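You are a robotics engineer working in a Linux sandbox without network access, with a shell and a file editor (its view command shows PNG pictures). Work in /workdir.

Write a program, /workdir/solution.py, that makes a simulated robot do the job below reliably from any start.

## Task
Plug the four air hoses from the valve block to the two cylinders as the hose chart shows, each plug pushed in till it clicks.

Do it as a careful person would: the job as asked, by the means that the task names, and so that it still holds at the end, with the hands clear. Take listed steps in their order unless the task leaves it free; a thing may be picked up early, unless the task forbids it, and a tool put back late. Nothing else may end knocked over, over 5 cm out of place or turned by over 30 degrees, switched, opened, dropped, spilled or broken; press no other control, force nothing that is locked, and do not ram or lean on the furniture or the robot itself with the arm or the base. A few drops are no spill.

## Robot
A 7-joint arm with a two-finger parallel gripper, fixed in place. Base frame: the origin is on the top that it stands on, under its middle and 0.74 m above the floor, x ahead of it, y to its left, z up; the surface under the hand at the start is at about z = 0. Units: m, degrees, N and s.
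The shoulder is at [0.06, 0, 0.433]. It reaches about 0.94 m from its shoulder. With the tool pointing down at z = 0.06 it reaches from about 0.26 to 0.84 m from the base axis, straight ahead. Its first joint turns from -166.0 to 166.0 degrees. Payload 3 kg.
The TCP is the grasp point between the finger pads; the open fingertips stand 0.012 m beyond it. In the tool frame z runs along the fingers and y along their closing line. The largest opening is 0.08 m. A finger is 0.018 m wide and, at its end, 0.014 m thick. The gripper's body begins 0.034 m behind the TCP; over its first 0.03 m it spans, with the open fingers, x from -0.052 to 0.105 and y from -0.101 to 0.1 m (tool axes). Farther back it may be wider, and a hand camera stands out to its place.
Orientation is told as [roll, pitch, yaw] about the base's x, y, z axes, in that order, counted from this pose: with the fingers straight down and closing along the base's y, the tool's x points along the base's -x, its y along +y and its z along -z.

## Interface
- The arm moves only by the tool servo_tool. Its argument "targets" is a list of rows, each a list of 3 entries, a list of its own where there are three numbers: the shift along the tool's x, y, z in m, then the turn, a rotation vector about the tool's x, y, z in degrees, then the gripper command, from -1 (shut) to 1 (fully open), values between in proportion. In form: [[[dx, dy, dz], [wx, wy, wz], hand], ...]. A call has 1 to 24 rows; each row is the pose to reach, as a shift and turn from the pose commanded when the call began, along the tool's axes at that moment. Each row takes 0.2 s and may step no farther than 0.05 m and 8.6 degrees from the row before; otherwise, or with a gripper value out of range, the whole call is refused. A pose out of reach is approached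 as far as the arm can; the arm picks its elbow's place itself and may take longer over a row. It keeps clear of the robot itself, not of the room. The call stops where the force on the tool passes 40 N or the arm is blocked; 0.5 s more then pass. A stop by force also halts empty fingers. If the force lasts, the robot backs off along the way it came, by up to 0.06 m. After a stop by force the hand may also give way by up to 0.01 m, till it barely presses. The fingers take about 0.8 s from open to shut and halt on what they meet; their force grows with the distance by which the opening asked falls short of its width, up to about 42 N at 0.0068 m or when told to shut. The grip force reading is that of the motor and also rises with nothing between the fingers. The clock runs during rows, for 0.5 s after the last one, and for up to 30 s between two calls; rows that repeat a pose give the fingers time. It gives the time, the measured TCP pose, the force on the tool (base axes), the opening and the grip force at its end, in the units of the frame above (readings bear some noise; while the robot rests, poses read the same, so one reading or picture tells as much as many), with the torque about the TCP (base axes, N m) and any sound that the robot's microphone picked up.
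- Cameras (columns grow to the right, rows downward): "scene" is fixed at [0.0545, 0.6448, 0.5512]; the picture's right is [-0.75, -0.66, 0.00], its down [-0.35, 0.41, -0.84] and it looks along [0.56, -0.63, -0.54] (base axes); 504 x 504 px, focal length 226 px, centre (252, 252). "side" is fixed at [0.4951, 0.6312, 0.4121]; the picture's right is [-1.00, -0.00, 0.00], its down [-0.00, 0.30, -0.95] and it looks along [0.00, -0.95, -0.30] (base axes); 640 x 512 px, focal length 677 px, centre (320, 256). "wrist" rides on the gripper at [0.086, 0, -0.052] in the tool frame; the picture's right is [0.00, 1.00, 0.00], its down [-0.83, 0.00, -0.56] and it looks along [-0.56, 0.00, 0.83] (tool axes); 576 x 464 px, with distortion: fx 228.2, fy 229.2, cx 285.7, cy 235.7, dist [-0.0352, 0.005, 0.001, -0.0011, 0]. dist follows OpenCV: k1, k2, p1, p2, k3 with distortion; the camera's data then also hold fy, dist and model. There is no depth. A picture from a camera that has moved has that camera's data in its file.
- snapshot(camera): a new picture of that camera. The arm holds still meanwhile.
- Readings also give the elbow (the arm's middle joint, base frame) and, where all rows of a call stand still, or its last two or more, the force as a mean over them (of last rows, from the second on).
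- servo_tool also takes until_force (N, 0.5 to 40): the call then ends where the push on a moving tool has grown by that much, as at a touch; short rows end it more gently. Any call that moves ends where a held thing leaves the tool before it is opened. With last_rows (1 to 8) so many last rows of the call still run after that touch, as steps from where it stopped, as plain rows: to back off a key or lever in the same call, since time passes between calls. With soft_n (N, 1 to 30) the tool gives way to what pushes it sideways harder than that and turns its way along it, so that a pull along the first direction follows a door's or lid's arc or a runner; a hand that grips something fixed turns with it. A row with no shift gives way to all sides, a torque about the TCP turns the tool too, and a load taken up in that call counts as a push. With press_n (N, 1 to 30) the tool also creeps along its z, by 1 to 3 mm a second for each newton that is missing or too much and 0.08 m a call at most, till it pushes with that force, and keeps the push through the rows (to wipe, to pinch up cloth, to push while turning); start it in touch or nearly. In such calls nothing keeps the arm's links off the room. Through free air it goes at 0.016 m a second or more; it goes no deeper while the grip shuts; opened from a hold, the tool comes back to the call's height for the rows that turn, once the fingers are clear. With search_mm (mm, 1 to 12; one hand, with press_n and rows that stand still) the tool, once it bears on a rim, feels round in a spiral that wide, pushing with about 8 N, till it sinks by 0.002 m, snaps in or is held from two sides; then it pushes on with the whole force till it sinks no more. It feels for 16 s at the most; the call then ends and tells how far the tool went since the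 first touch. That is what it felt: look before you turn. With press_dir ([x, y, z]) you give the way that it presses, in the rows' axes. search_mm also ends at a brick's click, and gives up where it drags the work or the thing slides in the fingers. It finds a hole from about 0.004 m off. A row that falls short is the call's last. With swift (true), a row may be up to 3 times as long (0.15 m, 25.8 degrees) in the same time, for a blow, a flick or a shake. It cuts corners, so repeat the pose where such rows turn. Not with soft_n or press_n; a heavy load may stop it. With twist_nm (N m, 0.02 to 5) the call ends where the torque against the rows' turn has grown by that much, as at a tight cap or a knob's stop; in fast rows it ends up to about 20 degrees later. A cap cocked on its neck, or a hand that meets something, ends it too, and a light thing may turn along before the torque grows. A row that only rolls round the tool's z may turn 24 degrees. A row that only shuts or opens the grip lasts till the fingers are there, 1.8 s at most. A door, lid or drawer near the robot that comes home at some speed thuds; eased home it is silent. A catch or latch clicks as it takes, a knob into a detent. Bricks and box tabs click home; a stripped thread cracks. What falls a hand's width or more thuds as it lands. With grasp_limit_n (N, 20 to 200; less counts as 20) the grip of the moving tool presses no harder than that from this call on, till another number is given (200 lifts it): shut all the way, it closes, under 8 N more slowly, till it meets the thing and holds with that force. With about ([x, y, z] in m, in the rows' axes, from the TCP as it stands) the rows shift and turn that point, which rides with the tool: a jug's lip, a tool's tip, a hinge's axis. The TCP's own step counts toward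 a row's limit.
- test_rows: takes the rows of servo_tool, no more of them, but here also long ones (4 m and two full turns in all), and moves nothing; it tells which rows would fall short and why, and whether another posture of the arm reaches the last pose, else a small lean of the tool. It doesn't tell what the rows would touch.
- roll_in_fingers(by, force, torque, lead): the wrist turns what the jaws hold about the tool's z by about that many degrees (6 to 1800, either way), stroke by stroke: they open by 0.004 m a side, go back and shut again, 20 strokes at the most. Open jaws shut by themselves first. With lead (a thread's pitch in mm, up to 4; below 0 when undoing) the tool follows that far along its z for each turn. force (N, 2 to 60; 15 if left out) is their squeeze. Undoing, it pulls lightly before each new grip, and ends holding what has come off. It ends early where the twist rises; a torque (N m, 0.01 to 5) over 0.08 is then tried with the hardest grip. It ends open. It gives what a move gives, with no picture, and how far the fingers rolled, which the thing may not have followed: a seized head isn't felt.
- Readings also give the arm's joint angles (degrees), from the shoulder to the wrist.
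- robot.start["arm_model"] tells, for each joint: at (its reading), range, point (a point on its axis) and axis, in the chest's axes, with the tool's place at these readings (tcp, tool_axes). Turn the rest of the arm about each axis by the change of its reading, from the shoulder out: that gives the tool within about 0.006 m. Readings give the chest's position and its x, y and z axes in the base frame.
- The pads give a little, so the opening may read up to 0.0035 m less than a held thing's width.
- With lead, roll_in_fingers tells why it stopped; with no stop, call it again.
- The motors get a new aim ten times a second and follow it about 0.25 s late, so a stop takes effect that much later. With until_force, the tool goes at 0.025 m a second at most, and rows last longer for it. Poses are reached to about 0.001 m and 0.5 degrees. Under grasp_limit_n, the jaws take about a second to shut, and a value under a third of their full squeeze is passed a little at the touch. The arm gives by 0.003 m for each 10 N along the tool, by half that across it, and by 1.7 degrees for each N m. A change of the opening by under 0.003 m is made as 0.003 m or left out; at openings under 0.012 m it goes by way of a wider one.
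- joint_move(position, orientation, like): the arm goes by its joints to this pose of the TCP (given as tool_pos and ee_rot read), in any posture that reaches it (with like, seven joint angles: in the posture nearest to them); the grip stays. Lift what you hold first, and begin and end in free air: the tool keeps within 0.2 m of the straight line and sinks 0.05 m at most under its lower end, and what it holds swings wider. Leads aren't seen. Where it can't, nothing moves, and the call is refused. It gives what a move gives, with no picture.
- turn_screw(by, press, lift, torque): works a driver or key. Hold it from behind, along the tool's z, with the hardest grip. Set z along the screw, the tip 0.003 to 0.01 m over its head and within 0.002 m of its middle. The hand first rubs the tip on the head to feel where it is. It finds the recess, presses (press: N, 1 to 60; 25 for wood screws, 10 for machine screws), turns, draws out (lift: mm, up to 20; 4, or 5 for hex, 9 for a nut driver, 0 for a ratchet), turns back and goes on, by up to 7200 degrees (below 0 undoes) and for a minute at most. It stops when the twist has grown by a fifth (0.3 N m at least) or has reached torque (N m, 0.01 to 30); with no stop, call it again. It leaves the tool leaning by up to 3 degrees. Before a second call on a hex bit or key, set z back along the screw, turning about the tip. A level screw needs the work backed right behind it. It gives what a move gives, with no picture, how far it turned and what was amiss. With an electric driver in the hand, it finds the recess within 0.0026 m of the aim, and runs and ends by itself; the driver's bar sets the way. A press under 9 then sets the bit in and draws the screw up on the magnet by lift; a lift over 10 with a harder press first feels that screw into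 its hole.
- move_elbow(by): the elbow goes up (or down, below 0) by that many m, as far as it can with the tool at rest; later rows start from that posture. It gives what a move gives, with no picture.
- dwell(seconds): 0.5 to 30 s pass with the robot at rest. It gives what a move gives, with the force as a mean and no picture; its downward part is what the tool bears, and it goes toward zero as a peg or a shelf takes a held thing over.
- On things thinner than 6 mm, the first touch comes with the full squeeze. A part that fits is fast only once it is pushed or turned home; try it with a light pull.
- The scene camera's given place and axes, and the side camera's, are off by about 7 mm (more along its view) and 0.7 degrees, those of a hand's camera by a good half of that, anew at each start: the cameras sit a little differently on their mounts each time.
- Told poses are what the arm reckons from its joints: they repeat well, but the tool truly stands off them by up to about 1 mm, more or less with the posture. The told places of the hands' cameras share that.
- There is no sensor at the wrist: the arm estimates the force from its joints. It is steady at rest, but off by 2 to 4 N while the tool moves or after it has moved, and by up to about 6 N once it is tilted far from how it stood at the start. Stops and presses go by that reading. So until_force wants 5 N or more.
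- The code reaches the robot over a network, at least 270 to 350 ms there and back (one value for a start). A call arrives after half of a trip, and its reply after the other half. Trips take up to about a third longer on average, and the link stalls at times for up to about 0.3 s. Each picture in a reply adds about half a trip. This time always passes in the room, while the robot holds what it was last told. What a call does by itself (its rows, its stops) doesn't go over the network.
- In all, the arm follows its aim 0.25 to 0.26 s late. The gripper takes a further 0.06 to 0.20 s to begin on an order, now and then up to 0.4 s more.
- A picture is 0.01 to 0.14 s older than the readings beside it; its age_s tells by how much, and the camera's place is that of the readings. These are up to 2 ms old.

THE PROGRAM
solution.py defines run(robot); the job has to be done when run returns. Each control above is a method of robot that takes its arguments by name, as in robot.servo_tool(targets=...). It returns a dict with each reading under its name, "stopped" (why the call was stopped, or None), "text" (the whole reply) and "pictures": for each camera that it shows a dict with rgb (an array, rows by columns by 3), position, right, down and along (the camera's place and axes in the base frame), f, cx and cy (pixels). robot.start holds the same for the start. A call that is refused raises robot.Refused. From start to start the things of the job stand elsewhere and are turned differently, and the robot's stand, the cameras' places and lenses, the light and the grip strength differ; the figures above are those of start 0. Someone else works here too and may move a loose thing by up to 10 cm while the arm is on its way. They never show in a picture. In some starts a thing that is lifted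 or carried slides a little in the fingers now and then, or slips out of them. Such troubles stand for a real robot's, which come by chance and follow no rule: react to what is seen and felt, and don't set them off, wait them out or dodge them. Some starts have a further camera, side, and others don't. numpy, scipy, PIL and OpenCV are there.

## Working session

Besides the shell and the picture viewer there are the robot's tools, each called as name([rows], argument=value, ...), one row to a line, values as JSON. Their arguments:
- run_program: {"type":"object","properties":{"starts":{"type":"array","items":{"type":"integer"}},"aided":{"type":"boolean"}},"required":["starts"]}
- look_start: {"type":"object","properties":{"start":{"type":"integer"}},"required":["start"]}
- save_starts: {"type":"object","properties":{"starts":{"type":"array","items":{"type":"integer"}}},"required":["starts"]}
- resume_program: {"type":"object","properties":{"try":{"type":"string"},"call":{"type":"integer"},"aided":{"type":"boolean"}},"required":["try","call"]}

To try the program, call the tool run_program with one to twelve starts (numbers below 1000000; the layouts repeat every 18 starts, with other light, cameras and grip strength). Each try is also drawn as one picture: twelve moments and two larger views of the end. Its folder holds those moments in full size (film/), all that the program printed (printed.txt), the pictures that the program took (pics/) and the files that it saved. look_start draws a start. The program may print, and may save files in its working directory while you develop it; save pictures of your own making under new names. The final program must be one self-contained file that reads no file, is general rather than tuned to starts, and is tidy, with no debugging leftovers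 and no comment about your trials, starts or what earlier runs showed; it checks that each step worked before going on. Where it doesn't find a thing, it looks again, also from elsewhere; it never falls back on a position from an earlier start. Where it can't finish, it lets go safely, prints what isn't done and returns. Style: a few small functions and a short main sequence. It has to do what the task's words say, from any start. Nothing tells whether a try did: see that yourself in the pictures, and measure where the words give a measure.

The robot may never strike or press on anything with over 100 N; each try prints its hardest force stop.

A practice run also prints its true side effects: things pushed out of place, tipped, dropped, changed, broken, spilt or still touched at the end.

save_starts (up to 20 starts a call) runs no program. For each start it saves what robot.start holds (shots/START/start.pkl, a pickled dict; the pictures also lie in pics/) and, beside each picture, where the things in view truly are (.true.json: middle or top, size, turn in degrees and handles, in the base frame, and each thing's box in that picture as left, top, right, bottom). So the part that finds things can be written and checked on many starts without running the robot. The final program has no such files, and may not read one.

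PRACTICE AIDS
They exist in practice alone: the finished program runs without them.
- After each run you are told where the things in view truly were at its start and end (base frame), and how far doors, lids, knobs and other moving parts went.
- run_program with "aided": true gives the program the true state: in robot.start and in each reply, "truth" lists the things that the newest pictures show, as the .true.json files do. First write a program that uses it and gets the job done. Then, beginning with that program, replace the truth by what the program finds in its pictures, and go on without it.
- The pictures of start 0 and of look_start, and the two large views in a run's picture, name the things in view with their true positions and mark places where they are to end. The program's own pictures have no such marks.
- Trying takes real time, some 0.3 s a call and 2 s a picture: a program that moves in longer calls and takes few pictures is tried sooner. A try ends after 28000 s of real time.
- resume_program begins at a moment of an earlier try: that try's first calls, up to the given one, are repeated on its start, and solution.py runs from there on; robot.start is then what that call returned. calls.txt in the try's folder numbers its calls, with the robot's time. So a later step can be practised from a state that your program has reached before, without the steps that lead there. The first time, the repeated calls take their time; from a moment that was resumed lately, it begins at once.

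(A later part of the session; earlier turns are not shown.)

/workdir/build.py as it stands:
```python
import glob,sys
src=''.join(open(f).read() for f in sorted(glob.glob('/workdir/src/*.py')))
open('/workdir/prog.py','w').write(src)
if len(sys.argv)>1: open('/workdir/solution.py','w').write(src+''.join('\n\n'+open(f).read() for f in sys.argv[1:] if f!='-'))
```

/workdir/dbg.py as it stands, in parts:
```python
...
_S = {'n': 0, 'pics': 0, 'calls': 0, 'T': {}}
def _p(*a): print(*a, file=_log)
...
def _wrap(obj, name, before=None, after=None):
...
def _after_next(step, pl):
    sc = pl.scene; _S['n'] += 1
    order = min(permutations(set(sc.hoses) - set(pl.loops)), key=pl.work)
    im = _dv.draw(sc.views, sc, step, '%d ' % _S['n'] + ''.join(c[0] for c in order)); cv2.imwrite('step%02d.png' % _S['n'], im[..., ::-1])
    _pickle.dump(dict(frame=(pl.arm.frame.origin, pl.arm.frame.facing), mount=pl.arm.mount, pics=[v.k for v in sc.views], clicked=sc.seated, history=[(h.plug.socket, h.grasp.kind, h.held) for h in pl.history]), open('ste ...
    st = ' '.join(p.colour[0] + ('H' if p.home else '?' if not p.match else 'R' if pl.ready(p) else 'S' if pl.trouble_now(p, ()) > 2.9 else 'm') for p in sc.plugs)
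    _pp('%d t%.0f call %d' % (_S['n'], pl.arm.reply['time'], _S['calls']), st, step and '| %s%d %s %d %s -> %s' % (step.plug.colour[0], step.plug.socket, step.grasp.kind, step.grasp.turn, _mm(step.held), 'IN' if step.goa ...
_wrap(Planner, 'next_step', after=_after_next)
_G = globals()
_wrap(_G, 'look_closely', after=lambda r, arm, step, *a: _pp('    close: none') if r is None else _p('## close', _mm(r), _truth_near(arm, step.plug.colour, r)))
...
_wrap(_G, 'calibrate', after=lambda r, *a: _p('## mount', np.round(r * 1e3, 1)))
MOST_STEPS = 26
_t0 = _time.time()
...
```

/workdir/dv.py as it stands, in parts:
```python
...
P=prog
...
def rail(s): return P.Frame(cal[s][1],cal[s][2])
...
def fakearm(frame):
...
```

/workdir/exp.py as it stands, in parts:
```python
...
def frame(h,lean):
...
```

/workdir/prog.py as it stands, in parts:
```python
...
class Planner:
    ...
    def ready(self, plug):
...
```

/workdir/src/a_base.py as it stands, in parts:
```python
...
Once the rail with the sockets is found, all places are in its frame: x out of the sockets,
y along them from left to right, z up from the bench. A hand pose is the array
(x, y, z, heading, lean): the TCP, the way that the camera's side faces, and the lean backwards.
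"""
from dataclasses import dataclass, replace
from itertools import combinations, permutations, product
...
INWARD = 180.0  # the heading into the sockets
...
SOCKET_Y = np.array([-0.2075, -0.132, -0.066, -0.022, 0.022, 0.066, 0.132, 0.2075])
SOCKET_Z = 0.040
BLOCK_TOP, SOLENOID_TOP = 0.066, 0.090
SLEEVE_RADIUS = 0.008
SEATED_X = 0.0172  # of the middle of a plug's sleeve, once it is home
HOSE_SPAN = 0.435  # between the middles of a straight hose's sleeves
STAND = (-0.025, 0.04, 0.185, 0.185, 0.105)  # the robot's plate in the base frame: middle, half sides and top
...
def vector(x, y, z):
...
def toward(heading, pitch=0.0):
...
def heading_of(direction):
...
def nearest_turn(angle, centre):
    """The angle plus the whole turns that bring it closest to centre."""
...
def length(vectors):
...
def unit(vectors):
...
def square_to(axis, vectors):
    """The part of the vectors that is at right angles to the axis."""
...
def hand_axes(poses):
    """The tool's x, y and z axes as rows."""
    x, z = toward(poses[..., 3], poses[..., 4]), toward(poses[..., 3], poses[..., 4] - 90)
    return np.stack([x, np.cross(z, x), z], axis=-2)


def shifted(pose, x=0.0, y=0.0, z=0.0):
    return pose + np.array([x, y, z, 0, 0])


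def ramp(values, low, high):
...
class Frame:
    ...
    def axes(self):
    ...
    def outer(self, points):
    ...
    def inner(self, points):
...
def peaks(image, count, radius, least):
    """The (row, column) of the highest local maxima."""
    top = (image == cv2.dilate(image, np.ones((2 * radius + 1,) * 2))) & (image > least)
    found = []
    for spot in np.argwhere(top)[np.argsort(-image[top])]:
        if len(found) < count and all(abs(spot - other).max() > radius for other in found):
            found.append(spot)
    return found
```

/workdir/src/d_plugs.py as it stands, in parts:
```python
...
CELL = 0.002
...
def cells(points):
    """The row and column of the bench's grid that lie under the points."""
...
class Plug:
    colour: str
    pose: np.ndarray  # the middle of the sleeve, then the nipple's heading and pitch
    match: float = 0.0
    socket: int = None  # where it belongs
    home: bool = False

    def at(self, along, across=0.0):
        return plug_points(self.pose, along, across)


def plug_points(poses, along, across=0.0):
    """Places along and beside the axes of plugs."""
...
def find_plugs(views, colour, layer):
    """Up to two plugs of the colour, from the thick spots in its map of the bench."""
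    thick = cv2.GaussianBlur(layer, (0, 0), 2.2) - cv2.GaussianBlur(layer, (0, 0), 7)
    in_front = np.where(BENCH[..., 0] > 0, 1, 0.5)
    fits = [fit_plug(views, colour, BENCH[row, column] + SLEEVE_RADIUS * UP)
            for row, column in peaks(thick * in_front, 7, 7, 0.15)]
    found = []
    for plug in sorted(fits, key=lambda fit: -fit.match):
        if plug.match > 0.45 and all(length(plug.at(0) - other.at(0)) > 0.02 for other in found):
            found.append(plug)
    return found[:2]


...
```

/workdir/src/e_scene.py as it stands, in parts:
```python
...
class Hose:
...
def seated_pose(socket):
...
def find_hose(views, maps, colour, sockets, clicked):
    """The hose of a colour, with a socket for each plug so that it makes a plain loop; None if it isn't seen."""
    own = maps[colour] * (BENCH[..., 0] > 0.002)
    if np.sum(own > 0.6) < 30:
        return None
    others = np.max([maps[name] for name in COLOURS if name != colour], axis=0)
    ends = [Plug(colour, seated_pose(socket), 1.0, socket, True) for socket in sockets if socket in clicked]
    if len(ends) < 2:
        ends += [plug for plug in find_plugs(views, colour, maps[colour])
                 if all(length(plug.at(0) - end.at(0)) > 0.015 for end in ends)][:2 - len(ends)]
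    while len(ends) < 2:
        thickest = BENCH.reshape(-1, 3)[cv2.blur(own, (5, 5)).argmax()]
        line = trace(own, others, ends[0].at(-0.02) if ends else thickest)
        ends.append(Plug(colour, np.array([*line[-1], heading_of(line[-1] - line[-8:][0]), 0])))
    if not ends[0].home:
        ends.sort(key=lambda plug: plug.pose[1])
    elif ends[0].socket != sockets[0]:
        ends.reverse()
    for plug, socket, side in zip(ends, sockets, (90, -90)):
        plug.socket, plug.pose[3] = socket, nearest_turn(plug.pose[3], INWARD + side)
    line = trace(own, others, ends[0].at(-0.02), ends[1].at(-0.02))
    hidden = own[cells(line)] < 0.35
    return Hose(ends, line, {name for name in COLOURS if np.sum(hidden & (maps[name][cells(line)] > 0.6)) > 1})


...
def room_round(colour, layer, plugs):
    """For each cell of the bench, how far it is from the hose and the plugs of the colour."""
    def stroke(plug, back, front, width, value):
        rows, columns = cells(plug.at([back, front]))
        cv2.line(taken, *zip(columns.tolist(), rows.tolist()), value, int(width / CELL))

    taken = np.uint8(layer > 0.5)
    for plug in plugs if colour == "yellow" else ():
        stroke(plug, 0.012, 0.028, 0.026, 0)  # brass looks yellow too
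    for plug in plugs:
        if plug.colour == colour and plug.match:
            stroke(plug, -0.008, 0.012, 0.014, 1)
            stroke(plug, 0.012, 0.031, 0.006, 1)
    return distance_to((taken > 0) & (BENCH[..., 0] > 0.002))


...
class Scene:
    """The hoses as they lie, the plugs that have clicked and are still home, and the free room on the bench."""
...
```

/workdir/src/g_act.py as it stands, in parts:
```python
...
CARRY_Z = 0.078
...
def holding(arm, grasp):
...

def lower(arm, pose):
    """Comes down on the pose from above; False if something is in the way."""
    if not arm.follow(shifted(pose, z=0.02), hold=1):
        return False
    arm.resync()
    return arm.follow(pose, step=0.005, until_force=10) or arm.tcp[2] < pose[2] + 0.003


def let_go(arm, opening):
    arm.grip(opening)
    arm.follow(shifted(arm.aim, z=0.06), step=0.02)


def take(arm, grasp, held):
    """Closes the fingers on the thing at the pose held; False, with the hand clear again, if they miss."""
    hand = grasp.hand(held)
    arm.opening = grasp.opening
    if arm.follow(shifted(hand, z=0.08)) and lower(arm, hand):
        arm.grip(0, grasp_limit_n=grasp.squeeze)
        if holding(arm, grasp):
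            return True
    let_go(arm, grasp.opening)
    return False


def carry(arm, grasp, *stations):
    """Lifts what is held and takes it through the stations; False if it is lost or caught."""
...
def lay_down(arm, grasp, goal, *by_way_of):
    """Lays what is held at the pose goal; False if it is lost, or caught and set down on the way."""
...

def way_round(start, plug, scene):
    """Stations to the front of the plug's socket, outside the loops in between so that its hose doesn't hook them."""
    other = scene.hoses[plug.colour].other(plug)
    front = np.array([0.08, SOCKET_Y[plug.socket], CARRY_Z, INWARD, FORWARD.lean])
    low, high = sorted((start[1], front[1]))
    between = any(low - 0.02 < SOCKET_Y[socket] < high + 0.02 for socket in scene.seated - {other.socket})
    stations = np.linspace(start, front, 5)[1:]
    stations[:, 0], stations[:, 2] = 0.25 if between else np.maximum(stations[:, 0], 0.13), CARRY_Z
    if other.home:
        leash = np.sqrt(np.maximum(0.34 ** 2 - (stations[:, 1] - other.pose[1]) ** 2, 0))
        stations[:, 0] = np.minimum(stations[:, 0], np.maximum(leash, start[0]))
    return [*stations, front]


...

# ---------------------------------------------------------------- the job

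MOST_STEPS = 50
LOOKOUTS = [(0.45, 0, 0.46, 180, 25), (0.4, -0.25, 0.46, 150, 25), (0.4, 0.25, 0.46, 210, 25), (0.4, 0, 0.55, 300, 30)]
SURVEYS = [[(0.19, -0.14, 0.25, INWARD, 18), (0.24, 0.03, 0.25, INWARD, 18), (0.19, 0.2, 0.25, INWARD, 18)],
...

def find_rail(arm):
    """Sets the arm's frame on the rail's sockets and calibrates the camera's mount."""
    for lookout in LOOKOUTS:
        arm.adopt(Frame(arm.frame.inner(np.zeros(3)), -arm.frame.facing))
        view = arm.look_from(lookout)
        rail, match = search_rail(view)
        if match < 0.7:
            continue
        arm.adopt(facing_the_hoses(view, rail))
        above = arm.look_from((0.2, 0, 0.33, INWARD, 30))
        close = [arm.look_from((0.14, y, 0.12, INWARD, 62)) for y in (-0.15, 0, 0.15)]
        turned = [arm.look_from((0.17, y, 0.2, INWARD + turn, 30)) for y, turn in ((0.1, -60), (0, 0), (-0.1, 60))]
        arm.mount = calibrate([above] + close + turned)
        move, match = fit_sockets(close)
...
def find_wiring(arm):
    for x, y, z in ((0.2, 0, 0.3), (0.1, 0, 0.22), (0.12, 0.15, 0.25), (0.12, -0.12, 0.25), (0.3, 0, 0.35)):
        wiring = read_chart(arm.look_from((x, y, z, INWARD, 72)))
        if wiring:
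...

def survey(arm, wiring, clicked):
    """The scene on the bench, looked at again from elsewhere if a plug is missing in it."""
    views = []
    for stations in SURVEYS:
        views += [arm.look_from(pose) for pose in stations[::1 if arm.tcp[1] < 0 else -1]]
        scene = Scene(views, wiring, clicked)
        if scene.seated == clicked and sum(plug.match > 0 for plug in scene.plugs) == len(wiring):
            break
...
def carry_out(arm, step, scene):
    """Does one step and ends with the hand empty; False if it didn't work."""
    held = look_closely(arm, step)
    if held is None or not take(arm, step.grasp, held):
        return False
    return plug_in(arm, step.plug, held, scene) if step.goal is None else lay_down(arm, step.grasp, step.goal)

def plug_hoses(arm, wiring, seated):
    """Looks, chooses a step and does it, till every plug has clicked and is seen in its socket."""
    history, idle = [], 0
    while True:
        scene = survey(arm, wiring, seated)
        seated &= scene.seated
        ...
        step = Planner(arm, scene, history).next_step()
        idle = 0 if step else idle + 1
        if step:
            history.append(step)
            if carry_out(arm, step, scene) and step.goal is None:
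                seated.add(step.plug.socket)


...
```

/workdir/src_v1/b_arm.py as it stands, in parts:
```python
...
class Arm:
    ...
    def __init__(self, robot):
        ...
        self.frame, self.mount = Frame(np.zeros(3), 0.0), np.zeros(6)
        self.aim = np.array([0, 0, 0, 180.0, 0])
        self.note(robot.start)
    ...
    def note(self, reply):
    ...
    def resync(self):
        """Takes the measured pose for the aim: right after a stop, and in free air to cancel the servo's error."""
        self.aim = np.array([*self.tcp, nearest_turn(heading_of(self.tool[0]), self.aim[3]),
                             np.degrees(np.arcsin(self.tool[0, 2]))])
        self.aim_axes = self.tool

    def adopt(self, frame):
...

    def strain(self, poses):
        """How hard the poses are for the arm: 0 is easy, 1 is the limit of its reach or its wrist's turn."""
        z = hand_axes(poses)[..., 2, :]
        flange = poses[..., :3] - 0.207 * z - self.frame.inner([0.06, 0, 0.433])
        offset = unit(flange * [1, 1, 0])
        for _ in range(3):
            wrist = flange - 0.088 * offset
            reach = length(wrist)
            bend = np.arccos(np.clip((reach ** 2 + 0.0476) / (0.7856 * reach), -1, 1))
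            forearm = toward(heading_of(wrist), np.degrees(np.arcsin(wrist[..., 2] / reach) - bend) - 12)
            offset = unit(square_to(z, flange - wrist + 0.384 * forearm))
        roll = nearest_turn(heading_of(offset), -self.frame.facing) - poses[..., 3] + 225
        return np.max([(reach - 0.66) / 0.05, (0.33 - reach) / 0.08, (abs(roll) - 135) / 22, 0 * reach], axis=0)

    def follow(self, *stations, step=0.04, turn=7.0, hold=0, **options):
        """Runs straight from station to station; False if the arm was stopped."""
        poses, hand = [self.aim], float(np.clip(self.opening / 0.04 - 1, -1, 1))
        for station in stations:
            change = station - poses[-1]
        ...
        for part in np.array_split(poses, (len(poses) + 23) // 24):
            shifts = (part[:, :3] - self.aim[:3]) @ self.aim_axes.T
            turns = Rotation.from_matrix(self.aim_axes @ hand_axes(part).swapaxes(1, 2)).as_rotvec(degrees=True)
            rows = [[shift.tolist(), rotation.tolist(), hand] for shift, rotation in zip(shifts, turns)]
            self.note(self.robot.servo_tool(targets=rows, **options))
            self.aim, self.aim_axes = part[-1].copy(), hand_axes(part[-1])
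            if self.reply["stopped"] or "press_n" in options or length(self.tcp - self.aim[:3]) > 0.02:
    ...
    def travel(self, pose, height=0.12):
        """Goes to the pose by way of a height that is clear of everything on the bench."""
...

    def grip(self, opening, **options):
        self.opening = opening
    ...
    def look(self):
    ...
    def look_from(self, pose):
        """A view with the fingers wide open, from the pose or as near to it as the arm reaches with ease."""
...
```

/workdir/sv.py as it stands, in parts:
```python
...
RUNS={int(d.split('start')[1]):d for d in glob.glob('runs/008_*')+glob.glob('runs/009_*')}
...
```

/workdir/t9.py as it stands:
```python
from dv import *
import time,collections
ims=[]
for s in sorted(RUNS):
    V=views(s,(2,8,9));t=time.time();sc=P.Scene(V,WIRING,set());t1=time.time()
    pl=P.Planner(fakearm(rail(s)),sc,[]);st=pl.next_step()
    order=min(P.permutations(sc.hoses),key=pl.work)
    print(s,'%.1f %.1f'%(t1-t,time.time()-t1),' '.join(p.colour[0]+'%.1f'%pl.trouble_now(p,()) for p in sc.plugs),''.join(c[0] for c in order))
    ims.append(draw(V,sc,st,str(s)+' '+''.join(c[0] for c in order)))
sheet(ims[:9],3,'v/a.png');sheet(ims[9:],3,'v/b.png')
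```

View /workdir/v/a.png

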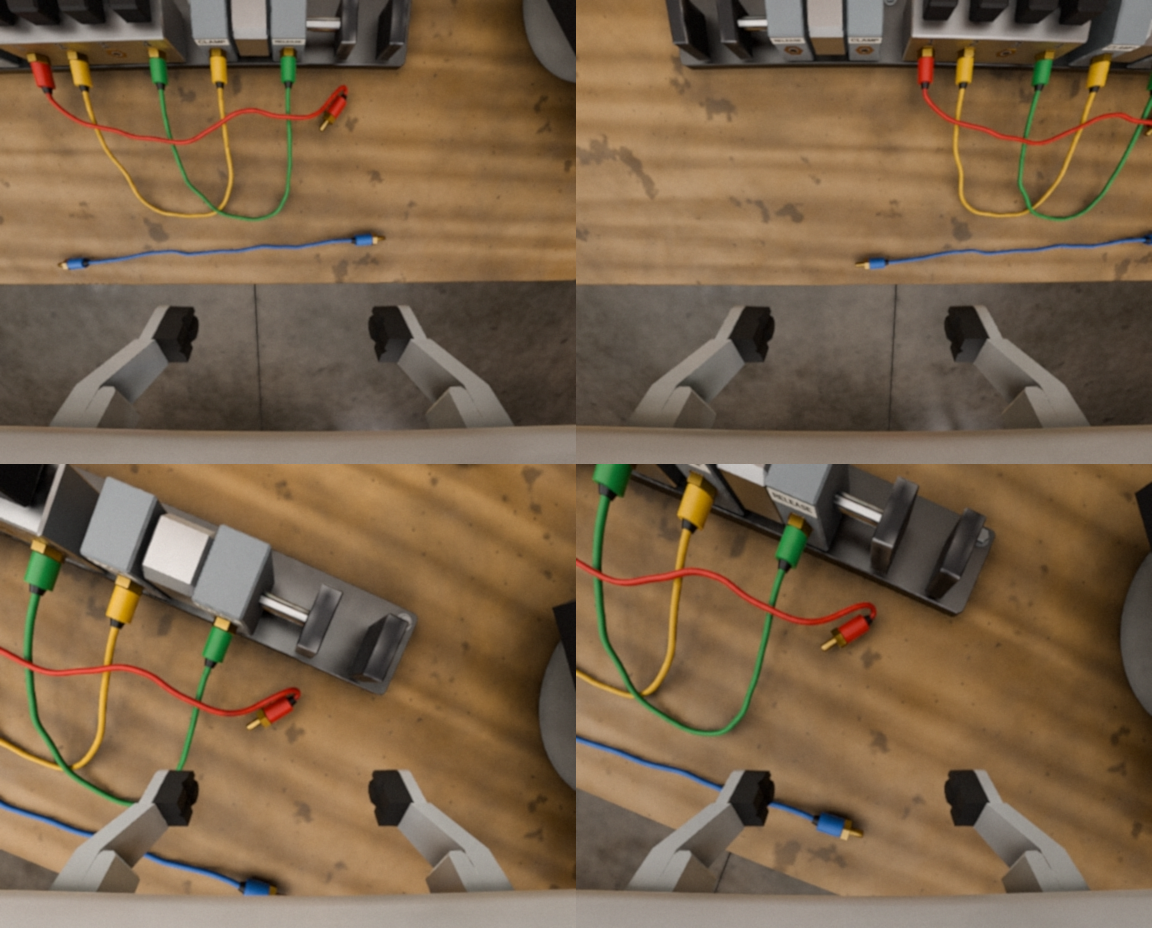

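```bash
cd /workdir && cp -r src src_v2 && python3 - <<'E'
import re
def sub(f,a,b,n=1):
    s=open('src/'+f).read();assert a in s,(f,a);open('src/'+f,'w').write(s.replace(a,b) if n==0 else s.replace(a,b,n))
sub('a_base.py','''y along them from left to right, z up from the bench. A hand pose is the array
(x, y, z, heading, lean): the TCP, the way that the camera's side faces, and the lean backwards.
''','''y along them from left to right, z up from the bench. A hand pose is the array
(x, y, z, heading, lean, tilt): the TCP, the way that the camera's side faces, and how far the
wrist leans backwards and tilts to the left.
''')
sub('a_base.py','''    x, z = toward(poses[..., 3], poses[..., 4]), toward(poses[..., 3], poses[..., 4] - 90)
    return np.stack([x, np.cross(z, x), z], axis=-2)


def shifted(pose, x=0.0, y=0.0, z=0.0):
    return pose + np.array([x, y, z, 0, 0])
''','''    ahead, up = toward(poses[..., 3]), toward(poses[..., 3] + 90, 90 - poses[..., 5])
    cos, sin = np.cos(np.radians(poses[..., 4:5])), np.sin(np.radians(poses[..., 4:5]))
    return np.stack([cos * ahead + sin * up, np.cross(ahead, up), sin * ahead - cos * up], axis=-2)


def shifted(pose, x=0.0, y=0.0, z=0.0):
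    return pose + np.pad([x, y, z], (0, len(pose) - 3))
''')
sub('b_arm.py','np.array([0, 0, 0, 180.0, 0])','np.array([0, 0, 0, 180.0, 0, 0])')
sub('b_arm.py','''        self.aim = np.array([*self.tcp, nearest_turn(heading_of(self.tool[0]), self.aim[3]),
                             np.degrees(np.arcsin(self.tool[0, 2]))])
        self.aim_axes = self.tool
''','''        x, y, z = self.tool
        self.aim = np.array([*self.tcp, nearest_turn(heading_of(y) + 90, self.aim[3]),
                             *np.degrees([np.arctan2(x[2], -z[2]), np.arcsin(y[2])])])
''')
s=open('src/b_arm.py').read()
a=s.index('    def strain');b=s.index('    def follow')
s=s[:a]+'''    def strain(self, poses):
        """How hard the poses are for the arm: 0 is easy, 1 is the limit of its reach, its shoulder or its wrist."""
        z = hand_axes(poses)[..., 2, :]
        flange = poses[..., :3] - 0.207 * z - self.frame.inner([0.06, 0, 0.433])
        offset = outward = unit(square_to(z, flange * [1, 1, 0]))
        for _ in range(3):
            wrist = flange - 0.088 * offset
            reach = length(wrist)
            rise = np.degrees(np.arcsin(wrist[..., 2] / reach))
            at_wrist, at_shoulder = (np.degrees(np.arccos(np.clip((reach ** 2 + square) / (2 * link * reach), -1, 1)))
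                                     for square, link in ((0.0476, 0.3928), (-0.0476, 0.3266)))
            forearm = square_to(z, toward(heading_of(wrist), rise - at_wrist - 12))
            offset = unit(forearm * np.tanh(np.sum(forearm * outward, axis=-1, keepdims=True) / 0.1) + 0.1 * outward)
        roll = nearest_turn(heading_of(offset), -self.frame.facing) - poses[..., 3] + 225
        return np.max([(reach - 0.66) / 0.05, (0.33 - reach) / 0.08, (rise + at_shoulder - 55) / 25,
                       (abs(roll) - 135) / 22, 0 * reach], axis=0)

'''+s[b:]
s=s.replace('''            shifts = (part[:, :3] - self.aim[:3]) @ self.aim_axes.T
            turns = Rotation.from_matrix(self.aim_axes @ hand_axes(part).swapaxes(1, 2)).as_rotvec(degrees=True)
''','''            shifts = (part[:, :3] - self.aim[:3]) @ hand_axes(self.aim).T
            turns = Rotation.from_matrix(hand_axes(self.aim) @ hand_axes(part).swapaxes(1, 2)).as_rotvec(degrees=True)
''').replace("self.aim, self.aim_axes = part[-1].copy(), hand_axes(part[-1])","self.aim = part[-1].copy()")
s=s.replace('''    def grip(self''','''    def unwind(self):
        """Brings back an elbow that has wandered to the side; the hand has to be in free air."""
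        joints, place = self.reply["joint angles"], self.reply["tool_pos"]
        if abs(joints[2]) > 40:
            with suppress(self.robot.Refused):
                self.note(self.robot.joint_move(position=list(place), orientation=list(self.reply["ee_rot"]),
                                                like=[float(heading_of(np.array(place))), 30, 0, 130, 0, 50, joints[6]]))
                self.resync()

    def grip(self''')
open('src/b_arm.py','w').write(s)
sub('a_base.py','from dataclasses import','from contextlib import suppress\nfrom dataclasses import')
sub('d_plugs.py','"""Up to two plugs of the colour, from','"""The plugs of the colour, the clearest first, from')
sub('d_plugs.py','return found[:2]','return found')
sub('e_scene.py','end.at(0)) > 0.015 for end in ends)','end.at(0)) > 0.06 for end in ends)')
sub('e_scene.py','''            stroke(plug, 0.012, 0.031, 0.006, 1)
''','''            stroke(plug, -0.075 if plug.home else 0, 0.031, 0.006, 1)
''')
E
cat > src/f_plan.py <<'E'


# ---------------------------------------------------------------- ways to take hold

@dataclass(frozen=True)
class Grasp:
    kind: str          # by the sleeve's "sides", by the plug's "ends", or by the "hose" behind it
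    turn: float        # the hand's heading less the plug's
    lean: float
    along: float       # the TCP lies this far ahead of the sleeve's middle,
    above: float       # this far above it
    back: float        # and this far back against the hand's heading
    opening: float
    widths: tuple      # between which the jaws stop on a good hold
    squeeze: float

    def hand(self, plugs, tilt=0):
        """The hand's poses for plugs at these poses."""
        heading = plugs[..., 3] + self.turn
        place = plug_points(plugs, self.along) + self.above * toward(heading + 90, 90 - tilt) - self.back * toward(heading)
        lean = np.clip(self.lean + plugs[..., 4] * np.cos(np.radians(self.turn)), 0, 35)
        return np.concatenate([place, vector(heading, lean, tilt)], axis=-1)

    def footprint(self, plugs):
        """The places on the bench that have to be free of other things."""
        if self.kind == "ends":
            return plug_points(plugs, np.arange(-0.03, 0.036, 0.005))
        half = self.opening / 2 + 0.013
        along, across = np.meshgrid([-0.008, 0, 0.008], np.linspace(-half, half, 11))
        return plug_points(plugs, self.along + along.ravel(), across.ravel())


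FORWARD = Grasp("sides", 0, 15, 0, 0.0072, 0.002, 0.026, (0.013, 0.02), 200)
BY_ENDS = Grasp("ends", 90, 30, 0.0035, 0.0143, 0.0083, 0.046, (0.026, 0.034), 20)
BY_HOSE = Grasp("hose", 0, 5, 0, 0.0098, 0, 0.02, (0.002, 0.009), 20)
INSERTION_GRASPS = [FORWARD, replace(FORWARD, lean=30, above=0.0082, back=0.0047)]
MOVING_GRASPS = (INSERTION_GRASPS + [replace(FORWARD, turn=turn) for turn in (180, -180)]
                 + [replace(BY_ENDS, turn=turn) for turn in (90, -90)]
                 + [replace(BY_ENDS, turn=turn, lean=35, above=0.0118, back=0.0119) for turn in (90, -90)])
NO = 100.0  # the cost of what can't be done; 1 is about as bad as one more step


def hand_outline(opening):
    """Points on the hand's low edges, in the tool's axes."""
    half, sides = opening / 2, (-1, 1)
    fingers = [(x, side * (half + y), z) for x, side in product((-0.009, 0.009), sides)
               for y, z in ((0, 0.012), (0.014, 0.012), (0.018, -0.005), (0.026, -0.02))]
    body = [(side * x, y, z) for side, y in product(sides, np.linspace(-0.1, 0.1, 11))
            for x, z in ((0.02, -0.034), (0.032, -0.055))]
    boxes = [(x, y, z) for y in (-0.02, 0, 0.02)
             for x, z in ((-0.052, -0.042), (0.066, -0.048), (0.09, -0.031), (0.105, -0.05))]
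    return np.array(fingers + body + boxes)


def clearance(frame, hands, opening, sockets):
    """How far the hand stays from the rail, what is behind it, the plugs in the sockets and the robot's stand."""
    def gap(points, mid_x, mid_y, depth, width, top):
        x, y, z = np.moveaxis(np.float32(points), -1, 0)
        return np.maximum(np.maximum(abs(x - mid_x) - depth, abs(y - mid_y) - width), z - top).min(axis=-1)

    points = hands[..., None, :3] + hand_outline(opening) @ hand_axes(hands)
    boxes = [(-0.0345, 0, 0.0375, 0.35, 0.015), (-0.03, 0, 0.031, 0.325, BLOCK_TOP),
             (-0.032, 0, 0.018, 0.08, SOLENOID_TOP), (-0.585, 0, 0.5, 0.5, 0.3)]
    boxes += [(0.025, SOCKET_Y[socket], 0.025, 0.009, SOCKET_Z + 0.009) for socket in sockets]
    return np.min([gap(points, *box) for box in boxes] + [gap(frame.outer(points), *STAND) - 0.003], axis=0)


def awkwardness(arm, hands, opening, sockets):
    """The cost of hand poses that are hard to reach or close to something fixed."""
    strain, gap = arm.strain(hands), clearance(arm.frame, hands, opening, sockets)
    return NO * ((strain > 1) | (gap < 0.0015)) + 0.6 * strain ** 2 + 0.3 * ramp(gap, 0.01, 0.003)


def hand_at_socket(arm, grasp, socket, seated):
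    """The hand's pose with the plug home, tilted about the plug as far as the reach or the room asks for."""
    tilts = np.array([0, 7, -7, 14, -14, 21, -21])
    hands = grasp.hand(np.tile(seated_pose(socket), (len(tilts), 1)), tilts)
    return hands[np.argmin(awkwardness(arm, hands, grasp.opening, seated) + abs(tilts) / 150)]


# ---------------------------------------------------------------- how hoses behave

def from_loop(points, hose):
    """How far the points lie outside the loop that the hose makes once it is plugged in."""
    left, right = (SOCKET_Y[plug.socket] for plug in hose.ends)
    return np.hypot(np.maximum(points[..., 0] - 0.125, 0), points[..., 1] - (left + right) / 2) - (right - left) / 2


def dragged(poses, x, y, heading, pull):
    """The poses of plugs that are pulled to new places, which lays them flat and turns them to the heading."""
    flat = vector(SLEEVE_RADIUS, nearest_turn(heading, poses[..., 3]), 0)
    rest = poses[..., 2:] + ramp(pull, 0, 0.06)[..., None] * (flat - poses[..., 2:])
    return np.concatenate([vector(x, y, 0)[..., :2], rest], axis=-1)


def towed(plug, places):
    """Where a plug ends up when the hose's other plug is laid at the places."""
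    away = (plug.at(0) - places[..., :3]) * [1, 1, 0]
    pull = np.maximum(length(away) - HOSE_SPAN, 0)
    x, y, _ = (plug.at(0) - unit(away) * pull[..., None]).T
    return dragged(plug.pose, x, y, heading_of(away), pull)


def slid(poses, side, socket):
    """Where plugs on a side (-1 is left) are pulled or pushed to when the hose's other plug goes into the socket."""
    x, y = poses[..., 0], side * (poses[..., 1] - SOCKET_Y[socket])
    nearest, farthest = (np.sqrt(np.maximum(span ** 2 - (x - SEATED_X) ** 2, 0.01)) for span in (0.29, 0.38))
    pull, push = np.maximum(y - farthest, 0), np.maximum(nearest - y, 0)
    after = dragged(poses, x + (0.16 - x) * np.minimum(3 * pull, 1), SOCKET_Y[socket] + side * (y - pull + push),
                    INWARD - 90 * side, pull)
    after[..., 3] += side * np.minimum(270 * push, 35)
    return after


# ---------------------------------------------------------------- choosing the next step

@dataclass
class Step:
    cost: float
    plug: Plug
    grasp: Grasp
    held: np.ndarray         # the pose of what the fingers close on: the plug, or a place on its hose
    goal: np.ndarray = None  # where that is to be laid down; None to plug it in


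class Planner:
    """Chooses between plugging in a plug and moving one, so that each can be taken from behind in its turn.

    An order is a tuple of the colours still to be plugged in; earlier are those whose loops will be there by then.
    """
    MOVE, STUCK = 1.2, 6.0
    PLACES = np.array(list(product(np.arange(0.09, 0.28, 0.015), np.arange(-0.3, 0.41, 0.02), [SLEEVE_RADIUS])))

    def __init__(self, arm, scene, history):
        self.arm, self.scene, self.history = arm, scene, history
        self.loops = tuple(colour for colour, hose in scene.hoses.items() if not hose.loose)
        self.known = {}

    def fenced(self, plug, poses, earlier):
        """Would the plug lie inside a loop that is far from its socket, so that its hose gets threaded through?"""
        loops = [self.scene.hoses[colour] for colour in self.loops + earlier]
        return np.any([(from_loop(poses, hose) < 0.01) & (from_loop(seated_pose(plug.socket), hose) > 0.05)
                       for hose in loops] + [poses[..., 0] * 0], axis=0)

    def hold_cost(self, plug, grasp, poses, earlier=(), margin=0.001):
        """For the hand to get at the plug or its hose at the poses."""
        scene, feet = self.scene, grasp.footprint(poses)
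        sockets = scene.seated | {end.socket for colour in earlier for end in scene.hoses[colour].ends}
        room = np.min([abs(from_loop(feet, hose)) - 0.012 if colour in earlier else scene.room[colour][cells(feet)]
                       for colour, hose in scene.hoses.items() if colour != plug.colour] + [feet[..., 0] * 0 + 1], axis=0)
        tried = sum(length(poses[..., :2] - step.held[:2]) < 0.02 for step in self.history
                    if step.plug.socket == plug.socket and step.grasp.kind == grasp.kind)
        return (awkwardness(self.arm, grasp.hand(poses), grasp.opening, sockets)
                + 2 * (room.min(axis=-1) < 0.001) + 3 * (room < margin).mean(axis=-1) + 0.45 * tried
                + grasp.lean / 100 + NO * (abs(poses[..., 4]) > (45 if grasp.kind == "sides" else 20))
                + 2 * self.fenced(plug, poses, earlier))

    def trouble(self, plug, poses, earlier):
        """What a plug at the poses costs: little if it can be taken to go in, else a move, unless it is stuck."""
        costs = [self.hold_cost(plug, grasp, poses, earlier, 0.006) for grasp in MOVING_GRASPS]
        direct = np.min(costs[:len(INSERTION_GRASPS)], axis=0) + 1.5 * (abs(poses[..., 4]) > 20)
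        unseen = (plug.match == 0) & (length(poses[..., :2] - plug.pose[:2]) < 0.06)
        return np.minimum(np.minimum(direct, self.MOVE + np.min(costs, axis=0)) + NO * unseen, self.STUCK)

    def aftermath(self, first, poses, earlier):
        """What the hose's other plug, now at the poses, will cost once the first is plugged in."""
        second = self.scene.hoses[first.colour].other(first)
        return 0 if second.home else self.trouble(second, slid(poses, second.side, first.socket), earlier)

    def hose_trouble(self, poses, earlier):
        """What a hose costs with its two plugs at the poses, beginning with the better one."""
        return np.min([self.trouble(first, poses[first], earlier) + self.aftermath(first, poses[second], earlier)
                       for first, second in permutations(poses) if not first.home], axis=0)

    def trouble_now(self, colour, order):
        """What a hose costs as it lies; one that is stuck can still be towed free."""
        earlier = tuple(sorted(order[:order.index(colour)]))
        if (colour, earlier) not in self.known:
            poses = {plug: plug.pose for plug in self.scene.hoses[colour].ends}
            self.known[colour, earlier] = min(self.hose_trouble(poses, earlier), 4.5)
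        return self.known[colour, earlier]

    def work(self, order):
        """What an order costs: its hoses, those taken from under others, and a begun one left waiting."""
        hoses = [self.scene.hoses[colour] for colour in order]
        return sum(self.trouble_now(order[k], order) + 2.5 * len(hose.under & set(order[k:]))
                   + k * (8 * (len(hose.loose) == 1) - 2 * hose.line[:, 0].mean()) for k, hose in enumerate(hoses))

    def disturbance(self, plug, places, trailing, earlier):
        """The cost of taking a plug across other hoses to the places, and of laying its hose over their plugs."""
        scene, under = self.scene, self.scene.hoses[plug.colour].under
        way = np.linspace(plug.at(0), places, 30, axis=1)[:, 2:]
        cost = 0.3 * len(under - set(self.loops))
        for colour, hose in scene.hoses.items():
            if colour != plug.colour:
                weight = 2 if colour in under else 1.2 if colour in earlier + self.loops else 0.1
                cost = cost + weight * (scene.room[colour][cells(way)].min(axis=1) < 0.006)
                for near in hose.loose:
                    beside = length(np.linspace(trailing[..., :2], places[:, :2], 30) - near.pose[:2]).min(axis=0)
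                    cost = cost + (0.8 if colour in earlier else 0.4) * ramp(beside, 0.04, 0.02)
        return cost

    def resting_places(self, plug, earlier):
        """Poses where the plug could be laid, and what each costs with the trouble that its hose then makes."""
        other = self.scene.hoses[plug.colour].other(plug)
        places = self.PLACES[(plug.side * (self.PLACES[:, 1] - other.pose[1]) > 0.1)
                             & (length(self.PLACES - plug.at(0)) > 0.025)]
        trailing = np.tile(other.pose, (len(places), 1)) if other.home else towed(other, places)
        chord = (places - trailing[:, :3]) * [1, 1, 0]
        if other.home:
            heading = INWARD - plug.side * np.full(len(places), 95)
            cost = NO * (length(chord) > 0.37) + 8 * np.maximum(0.3 - length(chord), 0)
        else:
            heading = nearest_turn(heading_of(chord), plug.pose[3])
            cost = 8 * (HOSE_SPAN - length(chord))
        poses = np.column_stack([places, heading, 0 * heading])
        cost += 1.5 * length(places - plug.at(0)) + self.disturbance(plug, places, trailing, earlier)
        cost += 4 * ramp(plug_points(poses, [-0.04, 0.03])[..., 0].max(axis=1), self.scene.edge - 0.05, self.scene.edge) ** 2
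        cost += ramp(clearance(self.arm.frame, FORWARD.hand(poses), FORWARD.opening, self.scene.seated), 0.02, 0) / 2
        return poses, cost + self.hose_trouble({plug: poses, other: trailing}, earlier)

    def holds(self, plug):
        """The best ways to take hold of a plug or its hose: (cost, grasp, the held thing's pose, the plug's lead)."""
        found = [(self.hold_cost(plug, grasp, plug.pose), grasp, plug.pose, 0) for grasp in MOVING_GRASPS if plug.match]
        line = self.scene.hoses[plug.colour].line[::-plug.side]
        for k, turn in product(range(8, min(len(line) - 30, 80), 4), (0, 180, -180)):
            grasp, lead = replace(BY_HOSE, turn=turn), 0.02 + 1.1 * CELL * k
            heading = nearest_turn(heading_of(line[k - 5] - line[k + 5]), plug.pose[3])
            pose = np.array([*line[k, :2], 0.003, heading, 0])
            found.append((self.hold_cost(plug, grasp, pose) + 1 + 8 * lead, grasp, pose, lead))
        return sorted(found, key=lambda hold: hold[0])[:6]

    def moves(self, plug, earlier):
        """The best step for each way to take hold and lay the plug elsewhere."""
        poses, costs = self.resting_places(plug, earlier)
        costs += 0.9 + 0.2 * sum(step.plug.colour == plug.colour and step.goal is not None for step in self.history)
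        for cost, grasp, held, lead in self.holds(plug):
            goals = np.column_stack([plug_points(poses, -lead), poses[:, 3:]])
            goals[:, 2] = 0.003 if lead else SLEEVE_RADIUS
            total = cost + costs + self.hold_cost(plug, grasp, goals, (), 0.006) / 3
            yield Step(total.min(), plug, grasp, held, goals[total.argmin()])

    def insertions(self, plug):
        other = self.scene.hoses[plug.colour].other(plug)
        for grasp in INSERTION_GRASPS if plug.match else ():
            cost = self.hold_cost(plug, grasp, plug.pose) + 1.5 * (abs(plug.pose[4]) > 20)
            yield Step(cost + self.aftermath(plug, other.pose, ()), plug, grasp, plug.pose)

    def steps(self, order):
        """The steps with the first hose, and those that save a later one from being shut in; costed as a whole."""
        for k, colour in enumerate(order):
            now, plugs = self.trouble_now(colour, order), self.scene.hoses[colour].loose
            found = [step for plug in plugs if k == 0 for step in self.insertions(plug)]
            if now > (2.5 if k else 1):
                found += [step for plug in plugs for step in self.moves(plug, order[:k]) if k == 0 or step.cost < now - 0.5]
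            yield from (replace(step, cost=self.work(order) - now + step.cost) for step in found if step.cost < NO / 4)

    def next_step(self):
        """The best step of the best order for each first hose; None if there is none."""
        orders = sorted(permutations(sorted(set(self.scene.hoses) - set(self.loops))), key=self.work, reverse=True)
        best_orders = {order[:1]: order for order in orders}.values()
        return min((step for order in best_orders for step in self.steps(order)), key=lambda s: s.cost, default=None)
E
python3 - <<'E'
def sub(f,a,b,n=1):
    s=open('/workdir/src/'+f).read();assert a in s,(f,a);open('/workdir/src/'+f,'w').write(s.replace(a,b) if n==0 else s.replace(a,b,n))
sub('d_plugs.py','''    home: bool = False
''','''    home: bool = False
    side: int = 0  # -1 for a hose's left plug, 1 for its right one
''')
sub('e_scene.py','''zip(ends, sockets, (90, -90)):
        plug.socket, plug.pose[3] = socket, nearest_turn(plug.pose[3], INWARD + side)''','''zip(ends, sockets, (-1, 1)):
        plug.socket, plug.side, plug.pose[3] = socket, side, nearest_turn(plug.pose[3], INWARD - 90 * side)''')
f='g_act.py'
sub(f,'''def lower(arm, pose):
    """Comes down on the pose from above; False if something is in the way."""''','''def lower(arm, pose, leeway=0.003):
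    """Comes down on the pose from above; False if something is in the way."""''')
sub(f,'step=0.005, until_force=10) or arm.tcp[2] < pose[2] + 0.003','step=0.004, until_force=10) or arm.tcp[2] < pose[2] + leeway')
sub(f,'''    arm.follow(shifted(arm.aim, z=0.06), step=0.02)
''','''    arm.follow(shifted(arm.aim, *(0.06 * toward(arm.aim[3] + 90, 90 - arm.aim[5]))), step=0.02)
''')
sub(f,'def take(arm, grasp, held):','def take(arm, grasp, held, leeway):')
sub(f,'and lower(arm, hand):','and lower(arm, hand, leeway):')
s=open('/workdir/src/'+f).read()
a=s.index('def way_round');b=s.index('# ---------------------------------------------------------------- the job')
s=s[:a]+'''def way_round(start, front, plug, scene):
    """Stations to the pose front, outside the loops in between so that the plug's hose doesn't hook them."""
    other = scene.hoses[plug.colour].other(plug)
    low, high = sorted((start[1], front[1]))
    between = any(low - 0.02 < SOCKET_Y[socket] < high + 0.02 for socket in scene.seated - {other.socket})
    stations = np.linspace(start, front, 5)[1:]
    stations[:, 0], stations[:, 2] = 0.25 if between else np.maximum(stations[:, 0], 0.13), CARRY_Z
    if other.home:
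        leash = np.sqrt(np.maximum(0.34 ** 2 - (stations[:, 1] - other.pose[1]) ** 2, 0))
        stations[:, 0] = np.minimum(stations[:, 0], np.maximum(leash, start[0]))
    return [*stations, shifted(front, x=0.044, z=CARRY_Z - front[2])]


def push_home(arm, front):
    """Feels for the socket from the pose front and pushes till the plug clicks."""
    for rise in (0, 0.007, -0.007):
        arm.follow(shifted(front, x=0.01, z=rise), step=0.02, hold=1)
        arm.resync()
        if not holding(arm, FORWARD):
            return False
        arm.follow(shifted(front, z=rise), step=0.005)
        arm.follow(arm.aim, hold=2, press_n=30, search_mm=8, press_dir=(arm.tool @ toward(INWARD)).tolist())
        if "snap" in str(arm.reply.get("heard")):
            return True
    arm.follow(shifted(front, x=0.04), step=0.02)
    return False


def plug_in(arm, step, held, scene):
    """Takes the plug in the fingers to its socket and clicks it home; if that fails, it is laid back."""
    plug, grasp = step.plug, replace(step.grasp, above=arm.tcp[2] - held[2])
    front = shifted(hand_at_socket(arm, grasp, plug.socket, scene.seated), x=0.0173)
    in_socket, stations = length(held[:3] - seated_pose(plug.socket)[:3]) < 0.02, way_round(arm.aim, front, plug, scene)
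    arrived = in_socket or carry(arm, grasp, *stations)
    if arrived and push_home(arm, front):
        let_go(arm, grasp.opening)
        return True
    back = np.array([0.16, held[1], SLEEVE_RADIUS, INWARD, 0]) if in_socket else held
    lay_down(arm, grasp, back, *(stations[::-1] if arrived else ()))
    return False


'''+s[b:]
a=s.index('LOOKOUTS =');b=s.index('def find_rail')
s=s[:a]+'''LOOKOUTS = np.array([(0.45, 0, 0.46, 180, 25, 0), (0.4, -0.25, 0.46, 150, 25, 0),
                     (0.4, 0.25, 0.46, 210, 25, 0), (0.4, 0, 0.55, 300, 30, 0)])
SURVEYS = [[(0.19, -0.14, 0.25, INWARD, 18, 0), (0.24, 0.01, 0.25, INWARD, 18, 0), (0.19, 0.19, 0.23, INWARD, 18, 15)],
           [(0.3, -0.2, 0.22, INWARD + 30, 25, 0), (0.16, -0.05, 0.2, INWARD, 25, 0), (0.3, 0.25, 0.2, INWARD - 30, 25, 0)]]


'''+s[b:]
s=s.replace('''        view = arm.look_from(lookout)
''','''        arm.travel(lookout)
        view = arm.look()
''')
s=s.replace('(0.2, 0, 0.33, INWARD, 30)','(0.2, 0, 0.33, INWARD, 30, 0)').replace('0.12, INWARD, 62)','0.12, INWARD, 62, 0)').replace('INWARD + turn, 30)','INWARD + turn, 30, 0)').replace('INWARD, 72)','INWARD, 72, 0)')
s=s.replace('''def survey(arm, wiring, clicked):
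    """The scene on the bench, looked at again from elsewhere if a plug is missing in it."""
    views = []
    for stations in SURVEYS:
        views += [arm.look_from(pose) for pose in stations[::1 if arm.tcp[1] < 0 else -1]]
        scene = Scene(views, wiring, clicked)
        if scene.seated == clicked and''','''def survey(arm, wiring, clicked, thorough):
    """The scene on the bench, looked at again from elsewhere if a plug is missing in it or more care is called for."""
    views = []
    for stations in SURVEYS:
        for pose in stations[::1 if arm.tcp[1] < 0 else -1]:
            views.append(arm.look_from(pose))
            arm.unwind()
        scene = Scene(views, wiring, clicked)
        if not thorough and scene.seated == clicked and''')
s=s.replace('''not take(arm, step.grasp, held):
        return False
    return plug_in(arm, step.plug, held, scene) if''','''not take(arm, step.grasp, held, 0.003 if step.goal is None else 0.006):
        return False
    return plug_in(arm, step, held, scene) if''')
s=s.replace('''    history, idle = [], 0
    while True:
        scene = survey(arm, wiring, seated)''','''    history, idle, worked = [], 0, True
    while True:
        scene = survey(arm, wiring, seated, not worked)''')
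s=s.replace('''        idle = 0 if step else idle + 1
        if step:
            history.append(step)
            if carry_out(arm, step, scene) and step.goal is None:
                seated.add(step.plug.socket)
''','''        idle, worked = (0, carry_out(arm, step, scene)) if step else (idle + 1, False)
        history += [step] if step else []
        if worked and step.goal is None:
            seated.add(step.plug.socket)
''')
open('/workdir/src/'+f,'w').write(s)
E
python3 build.py && cat > t15.py <<'E'
from dv import *
seen=set()
for s in sorted(RUNS):
    f=rail(s);a=fakearm(f);o=f.inner(np.zeros(3));key=(tuple(np.round(o[:2],2)+0),round(f.facing))
    if key in seen: continue
    seen.add(key);out=[]
    for g in P.INSERTION_GRASPS:
        for k in (0,1,7):
            h=P.hand_at_socket(a,g,k,set(range(8))-{k});out.append('%d/%.1f/%.0f'%(h[5],a.strain(h),1e3*P.clearance(f,h,0.026,set(range(8))-{k})))
    st=[]
    for pose in P.SURVEYS[0]+P.SURVEYS[1][2:]+[(0.2,0,0.33,180,30,0),(0.17,0.1,0.2,120,30,0),(0.14,0.15,0.12,180,62,0),(0.2,0,0.3,180,72,0)]:
        pose=np.array(pose,float);inward=P.unit((o-pose[:3])*[1,1,0])*0.01
        ch=np.array([P.shifted(pose,*(k*inward)) for k in sorted(range(-15,16),key=abs)]);st.append(int(round(ch[np.maximum(a.strain(ch),0.6).argmin()][1]*100)))
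    ys=np.arange(-0.5,0.5,0.005);poses=np.array([(0.16,y,0.008,260,0) for y in ys]);lim=ys[a.strain(P.INSERTION_GRASPS[1].hand(poses))<0.9].min()
    print(s,o[:2].round(2),key[1],*out,st,round(lim,2))
E
python3 t15.py
```

```text
1 [-0.05  0.55] 45 0/0.0/6 0/0.0/6 0/0.2/6 0/0.2/7 0/0.0/7 7/0.0/7 [-14, 1, 18, 25, 0, 10, 15, 0] -0.3
3 [-0.05  0.5 ] 45 0/0.0/6 0/0.0/6 14/0.4/5 0/0.0/7 0/0.0/7 0/0.0/7 [-14, 1, 15, 25, 0, 10, 15, 0] -0.35
4 [-0.   0.5] 45 0/0.0/6 0/0.0/6 21/0.3/2 0/0.0/7 0/0.0/7 21/0.1/6 [-14, 1, 12, 24, -1, 10, 15, 0] -0.36
10 [-0.1  0.5] 45 0/0.0/6 0/0.0/6 14/0.3/5 0/0.0/7 0/0.0/7 -7/0.0/7 [-14, 1, 18, 25, 0, 10, 15, 0] -0.33
11 [-0.1  0.6] 45 -14/0.3/5 0/0.0/6 0/0.0/6 -21/0.4/6 0/0.0/7 0/0.0/7 [-14, 1, 19, 25, 0, 10, 15, 0] -0.23
13 [-0.05  0.5 ] 90 0/0.0/6 0/0.0/6 14/0.5/5 0/0.0/7 0/0.0/7 -7/0.0/7 [-14, 1, 16, 25, 0, 10, 15, 0] -0.35
14 [-0.15  0.5 ] 45 0/0.0/6 0/0.0/6 0/0.3/6 0/0.0/7 0/0.0/7 0/0.0/7 [-14, 1, 19, 25, 0, 10, 15, 0] -0.31
16 [-0.   0.5] 90 0/0.0/6 0/0.0/6 21/0.4/2 0/0.0/7 0/0.0/7 0/0.1/7 [-14, 1, 13, 25, 0, 10, 15, 0] -0.36
17 [-0.    0.55] 45 0/0.0/6 0/0.0/6 7/0.2/6 0/0.1/7 0/0.0/7 0/0.0/7 [-14, 1, 15, 25, 0, 10, 15, 0] -0.31
```

```bash
cd /workdir && python3 - <<'E'
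def sub(f,a,b,n=1):
    s=open(f).read();assert a in s,(f,a);open(f,'w').write(s.replace(a,b) if n==0 else s.replace(a,b,n))
sub('src/f_plan.py','tilts = np.array([0, 7, -7, 14, -14, 21, -21])','tilts = np.arange(-24, 25, 6)')
sub('src/f_plan.py','''        other = self.scene.hoses[plug.colour].other(plug)
        for grasp in INSERTION_GRASPS if plug.match else ():
            cost = self.hold_cost(plug, grasp, plug.pose) + 1.5 * (abs(plug.pose[4]) > 20)
            yield''','''        other, seated = self.scene.hoses[plug.colour].other(plug), self.scene.seated
        for grasp in INSERTION_GRASPS if plug.match else ():
            cost = self.hold_cost(plug, grasp, plug.pose) + 1.5 * (abs(plug.pose[4]) > 20)
            cost += awkwardness(self.arm, hand_at_socket(self.arm, grasp, plug.socket, seated), grasp.opening, seated)
            yield''')
sub('src/f_plan.py','costs += 0.9 + 0.2','costs += 1 + 0.2')
sub('dbg.py',"""('H' if p.home else '?' if not p.match else 'R' if pl.ready(p) else 'S' if pl.trouble_now(p, ()) > 2.9 else 'm')""","""('H' if p.home else '?' if not p.match else 'R' if pl.trouble(p, p.pose, ()) < 1.2 else 'S' if pl.trouble(p, p.pose, ()) > 2.9 else 'm')""")
sub('dbg.py',"step.grasp.kind, step.grasp.turn, _mm","step.grasp.kind + str(step.grasp.lean), step.grasp.turn, _mm")
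sub('dbg.py',"_G = globals()","""_wrap(Arm, 'unwind', before=lambda arm: _S.update(q=arm.reply['joint angles']), after=lambda r, arm: abs(_S['q'][2]) > 40 and _p('## unwind', np.round(_S['q']), np.round(arm.reply['joint angles']), arm.reply['time'], arm.reply['stopped']))
_G = globals()""")
sub('dbg.py',"MOST_STEPS = 26","MOST_STEPS = 24")
sub('t9.py',"pl.trouble_now(p,())","pl.trouble(p,p.pose,())")
sub('t9.py',"''.join(c[0] for c in order))\n","''.join(c[0] for c in order),'%.1f'%pl.work(order),np.round([pl.trouble_now(c,order) for c in order],1))\n")
E
python3 build.py && time python3 t9.py 2>&1 | tail -40
```

```text
1 1.9 2.6 r0.2 r1.5 y0.1 y0.3 b0.1 b0.1 g2.6 g6.0 gybr 3.6 [4.5 0.4 0.3 0.9]
2 1.6 3.3 r2.8 r0.1 y0.7 y1.5 b6.0 b1.5 g1.5 g1.6 gybr 10.3 [3.1 1.7 4.5 0.9]
3 1.5 2.0 r0.3 r0.3 y0.1 y1.5 b0.3 b0.1 g2.6 g6.0 yrgb 7.2 [0.5 1.4 4.5 0.4]
4 1.5 3.0 r2.0 r0.2 y0.3 y1.5 b0.4 b3.1 g0.2 g2.6 ygrb 4.9 [1.6 2.7 2.6 0.5]
5 1.6 3.1 r1.5 r6.0 y0.2 y0.2 b0.2 b0.8 g6.0 g2.8 yrbg 7.7 [0.4 3.3 0.4 4.5]
6 1.5 3.1 r0.1 r0.2 y1.5 y6.0 b0.1 b0.1 g0.2 g1.9 gbyr 6.9 [2.1 1.6 4.5 0.4]
7 1.6 4.1 r1.5 r6.0 y1.5 y6.0 b0.2 b0.3 g6.0 g0.1 ybrg 12.5 [4.5 0.3 4.5 4.5]
8 1.7 3.4 r0.5 r0.2 y1.5 y1.5 b0.1 b0.1 g1.5 g6.0 rgyb 8.3 [0.7 4.5 4.5 0.3]
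9 1.6 3.8 r0.2 r6.0 y1.7 y1.9 b0.1 b0.1 g1.7 g0.3 gybr 9.5 [2.  4.5 0.3 4.5]
10 1.7 2.9 r0.1 r0.3 y1.5 y1.5 b0.1 b0.1 g0.5 g1.5 gybr 4.0 [1.7 3.  0.3 0.9]
11 1.8 3.5 r6.0 r1.5 y6.0 y1.6 b0.1 b0.1 g0.5 g1.5 ygrb 8.5 [4.5 1.6 4.5 0.4]
12 1.6 2.9 r6.0 r1.7 y1.5 y1.5 b0.3 b0.5 g0.1 g0.8 bryg 8.2 [0.4 4.5 4.5 0.3]
13 1.6 3.1 r0.1 r0.1 y1.6 y1.5 b0.1 b6.0 g6.0 g1.5 ybgr 6.3 [3.  0.3 4.5 0.5]
14 1.6 2.8 r0.7 r0.1 y1.5 y0.3 b0.1 b0.1 g1.7 g1.5 rgyb 5.4 [0.8 4.5 1.9 0.3]
15 1.6 3.1 r6.0 r0.1 y0.4 y1.5 b0.1 b0.1 g1.5 g0.3 ygrb 6.3 [1.9 1.9 4.5 0.3]
16 1.6 3.6 r6.0 r1.5 y3.9 y0.4 b0.1 b0.3 g6.0 g1.7 ygrb 11.9 [4.3 4.5 4.5 0.4]
17 1.6 2.8 r1.5 r0.2 y6.0 y1.5 b0.1 b0.1 g0.8 g0.1 rygb 6.8 [3.  4.5 1.1 0.3]
19 1.6 2.2 r0.2 r1.5 y0.1 y0.3 b0.1 b0.1 g3.0 g3.1 gybr 3.6 [4.5 0.4 0.3 0.9]
real	1m29.051s
user	1m28.687s
sys	0m0.311s
```

```bash
cd /workdir && python3 - <<'E'
import cv2,numpy as np
a=cv2.imread('v/a.png');b=cv2.imread('v/b.png');cv2.imwrite('v/a.png',cv2.resize(np.vstack([a,b]),None,fx=0.8,fy=0.8,interpolation=cv2.INTER_AREA))
E
```

```text
(no output)
```

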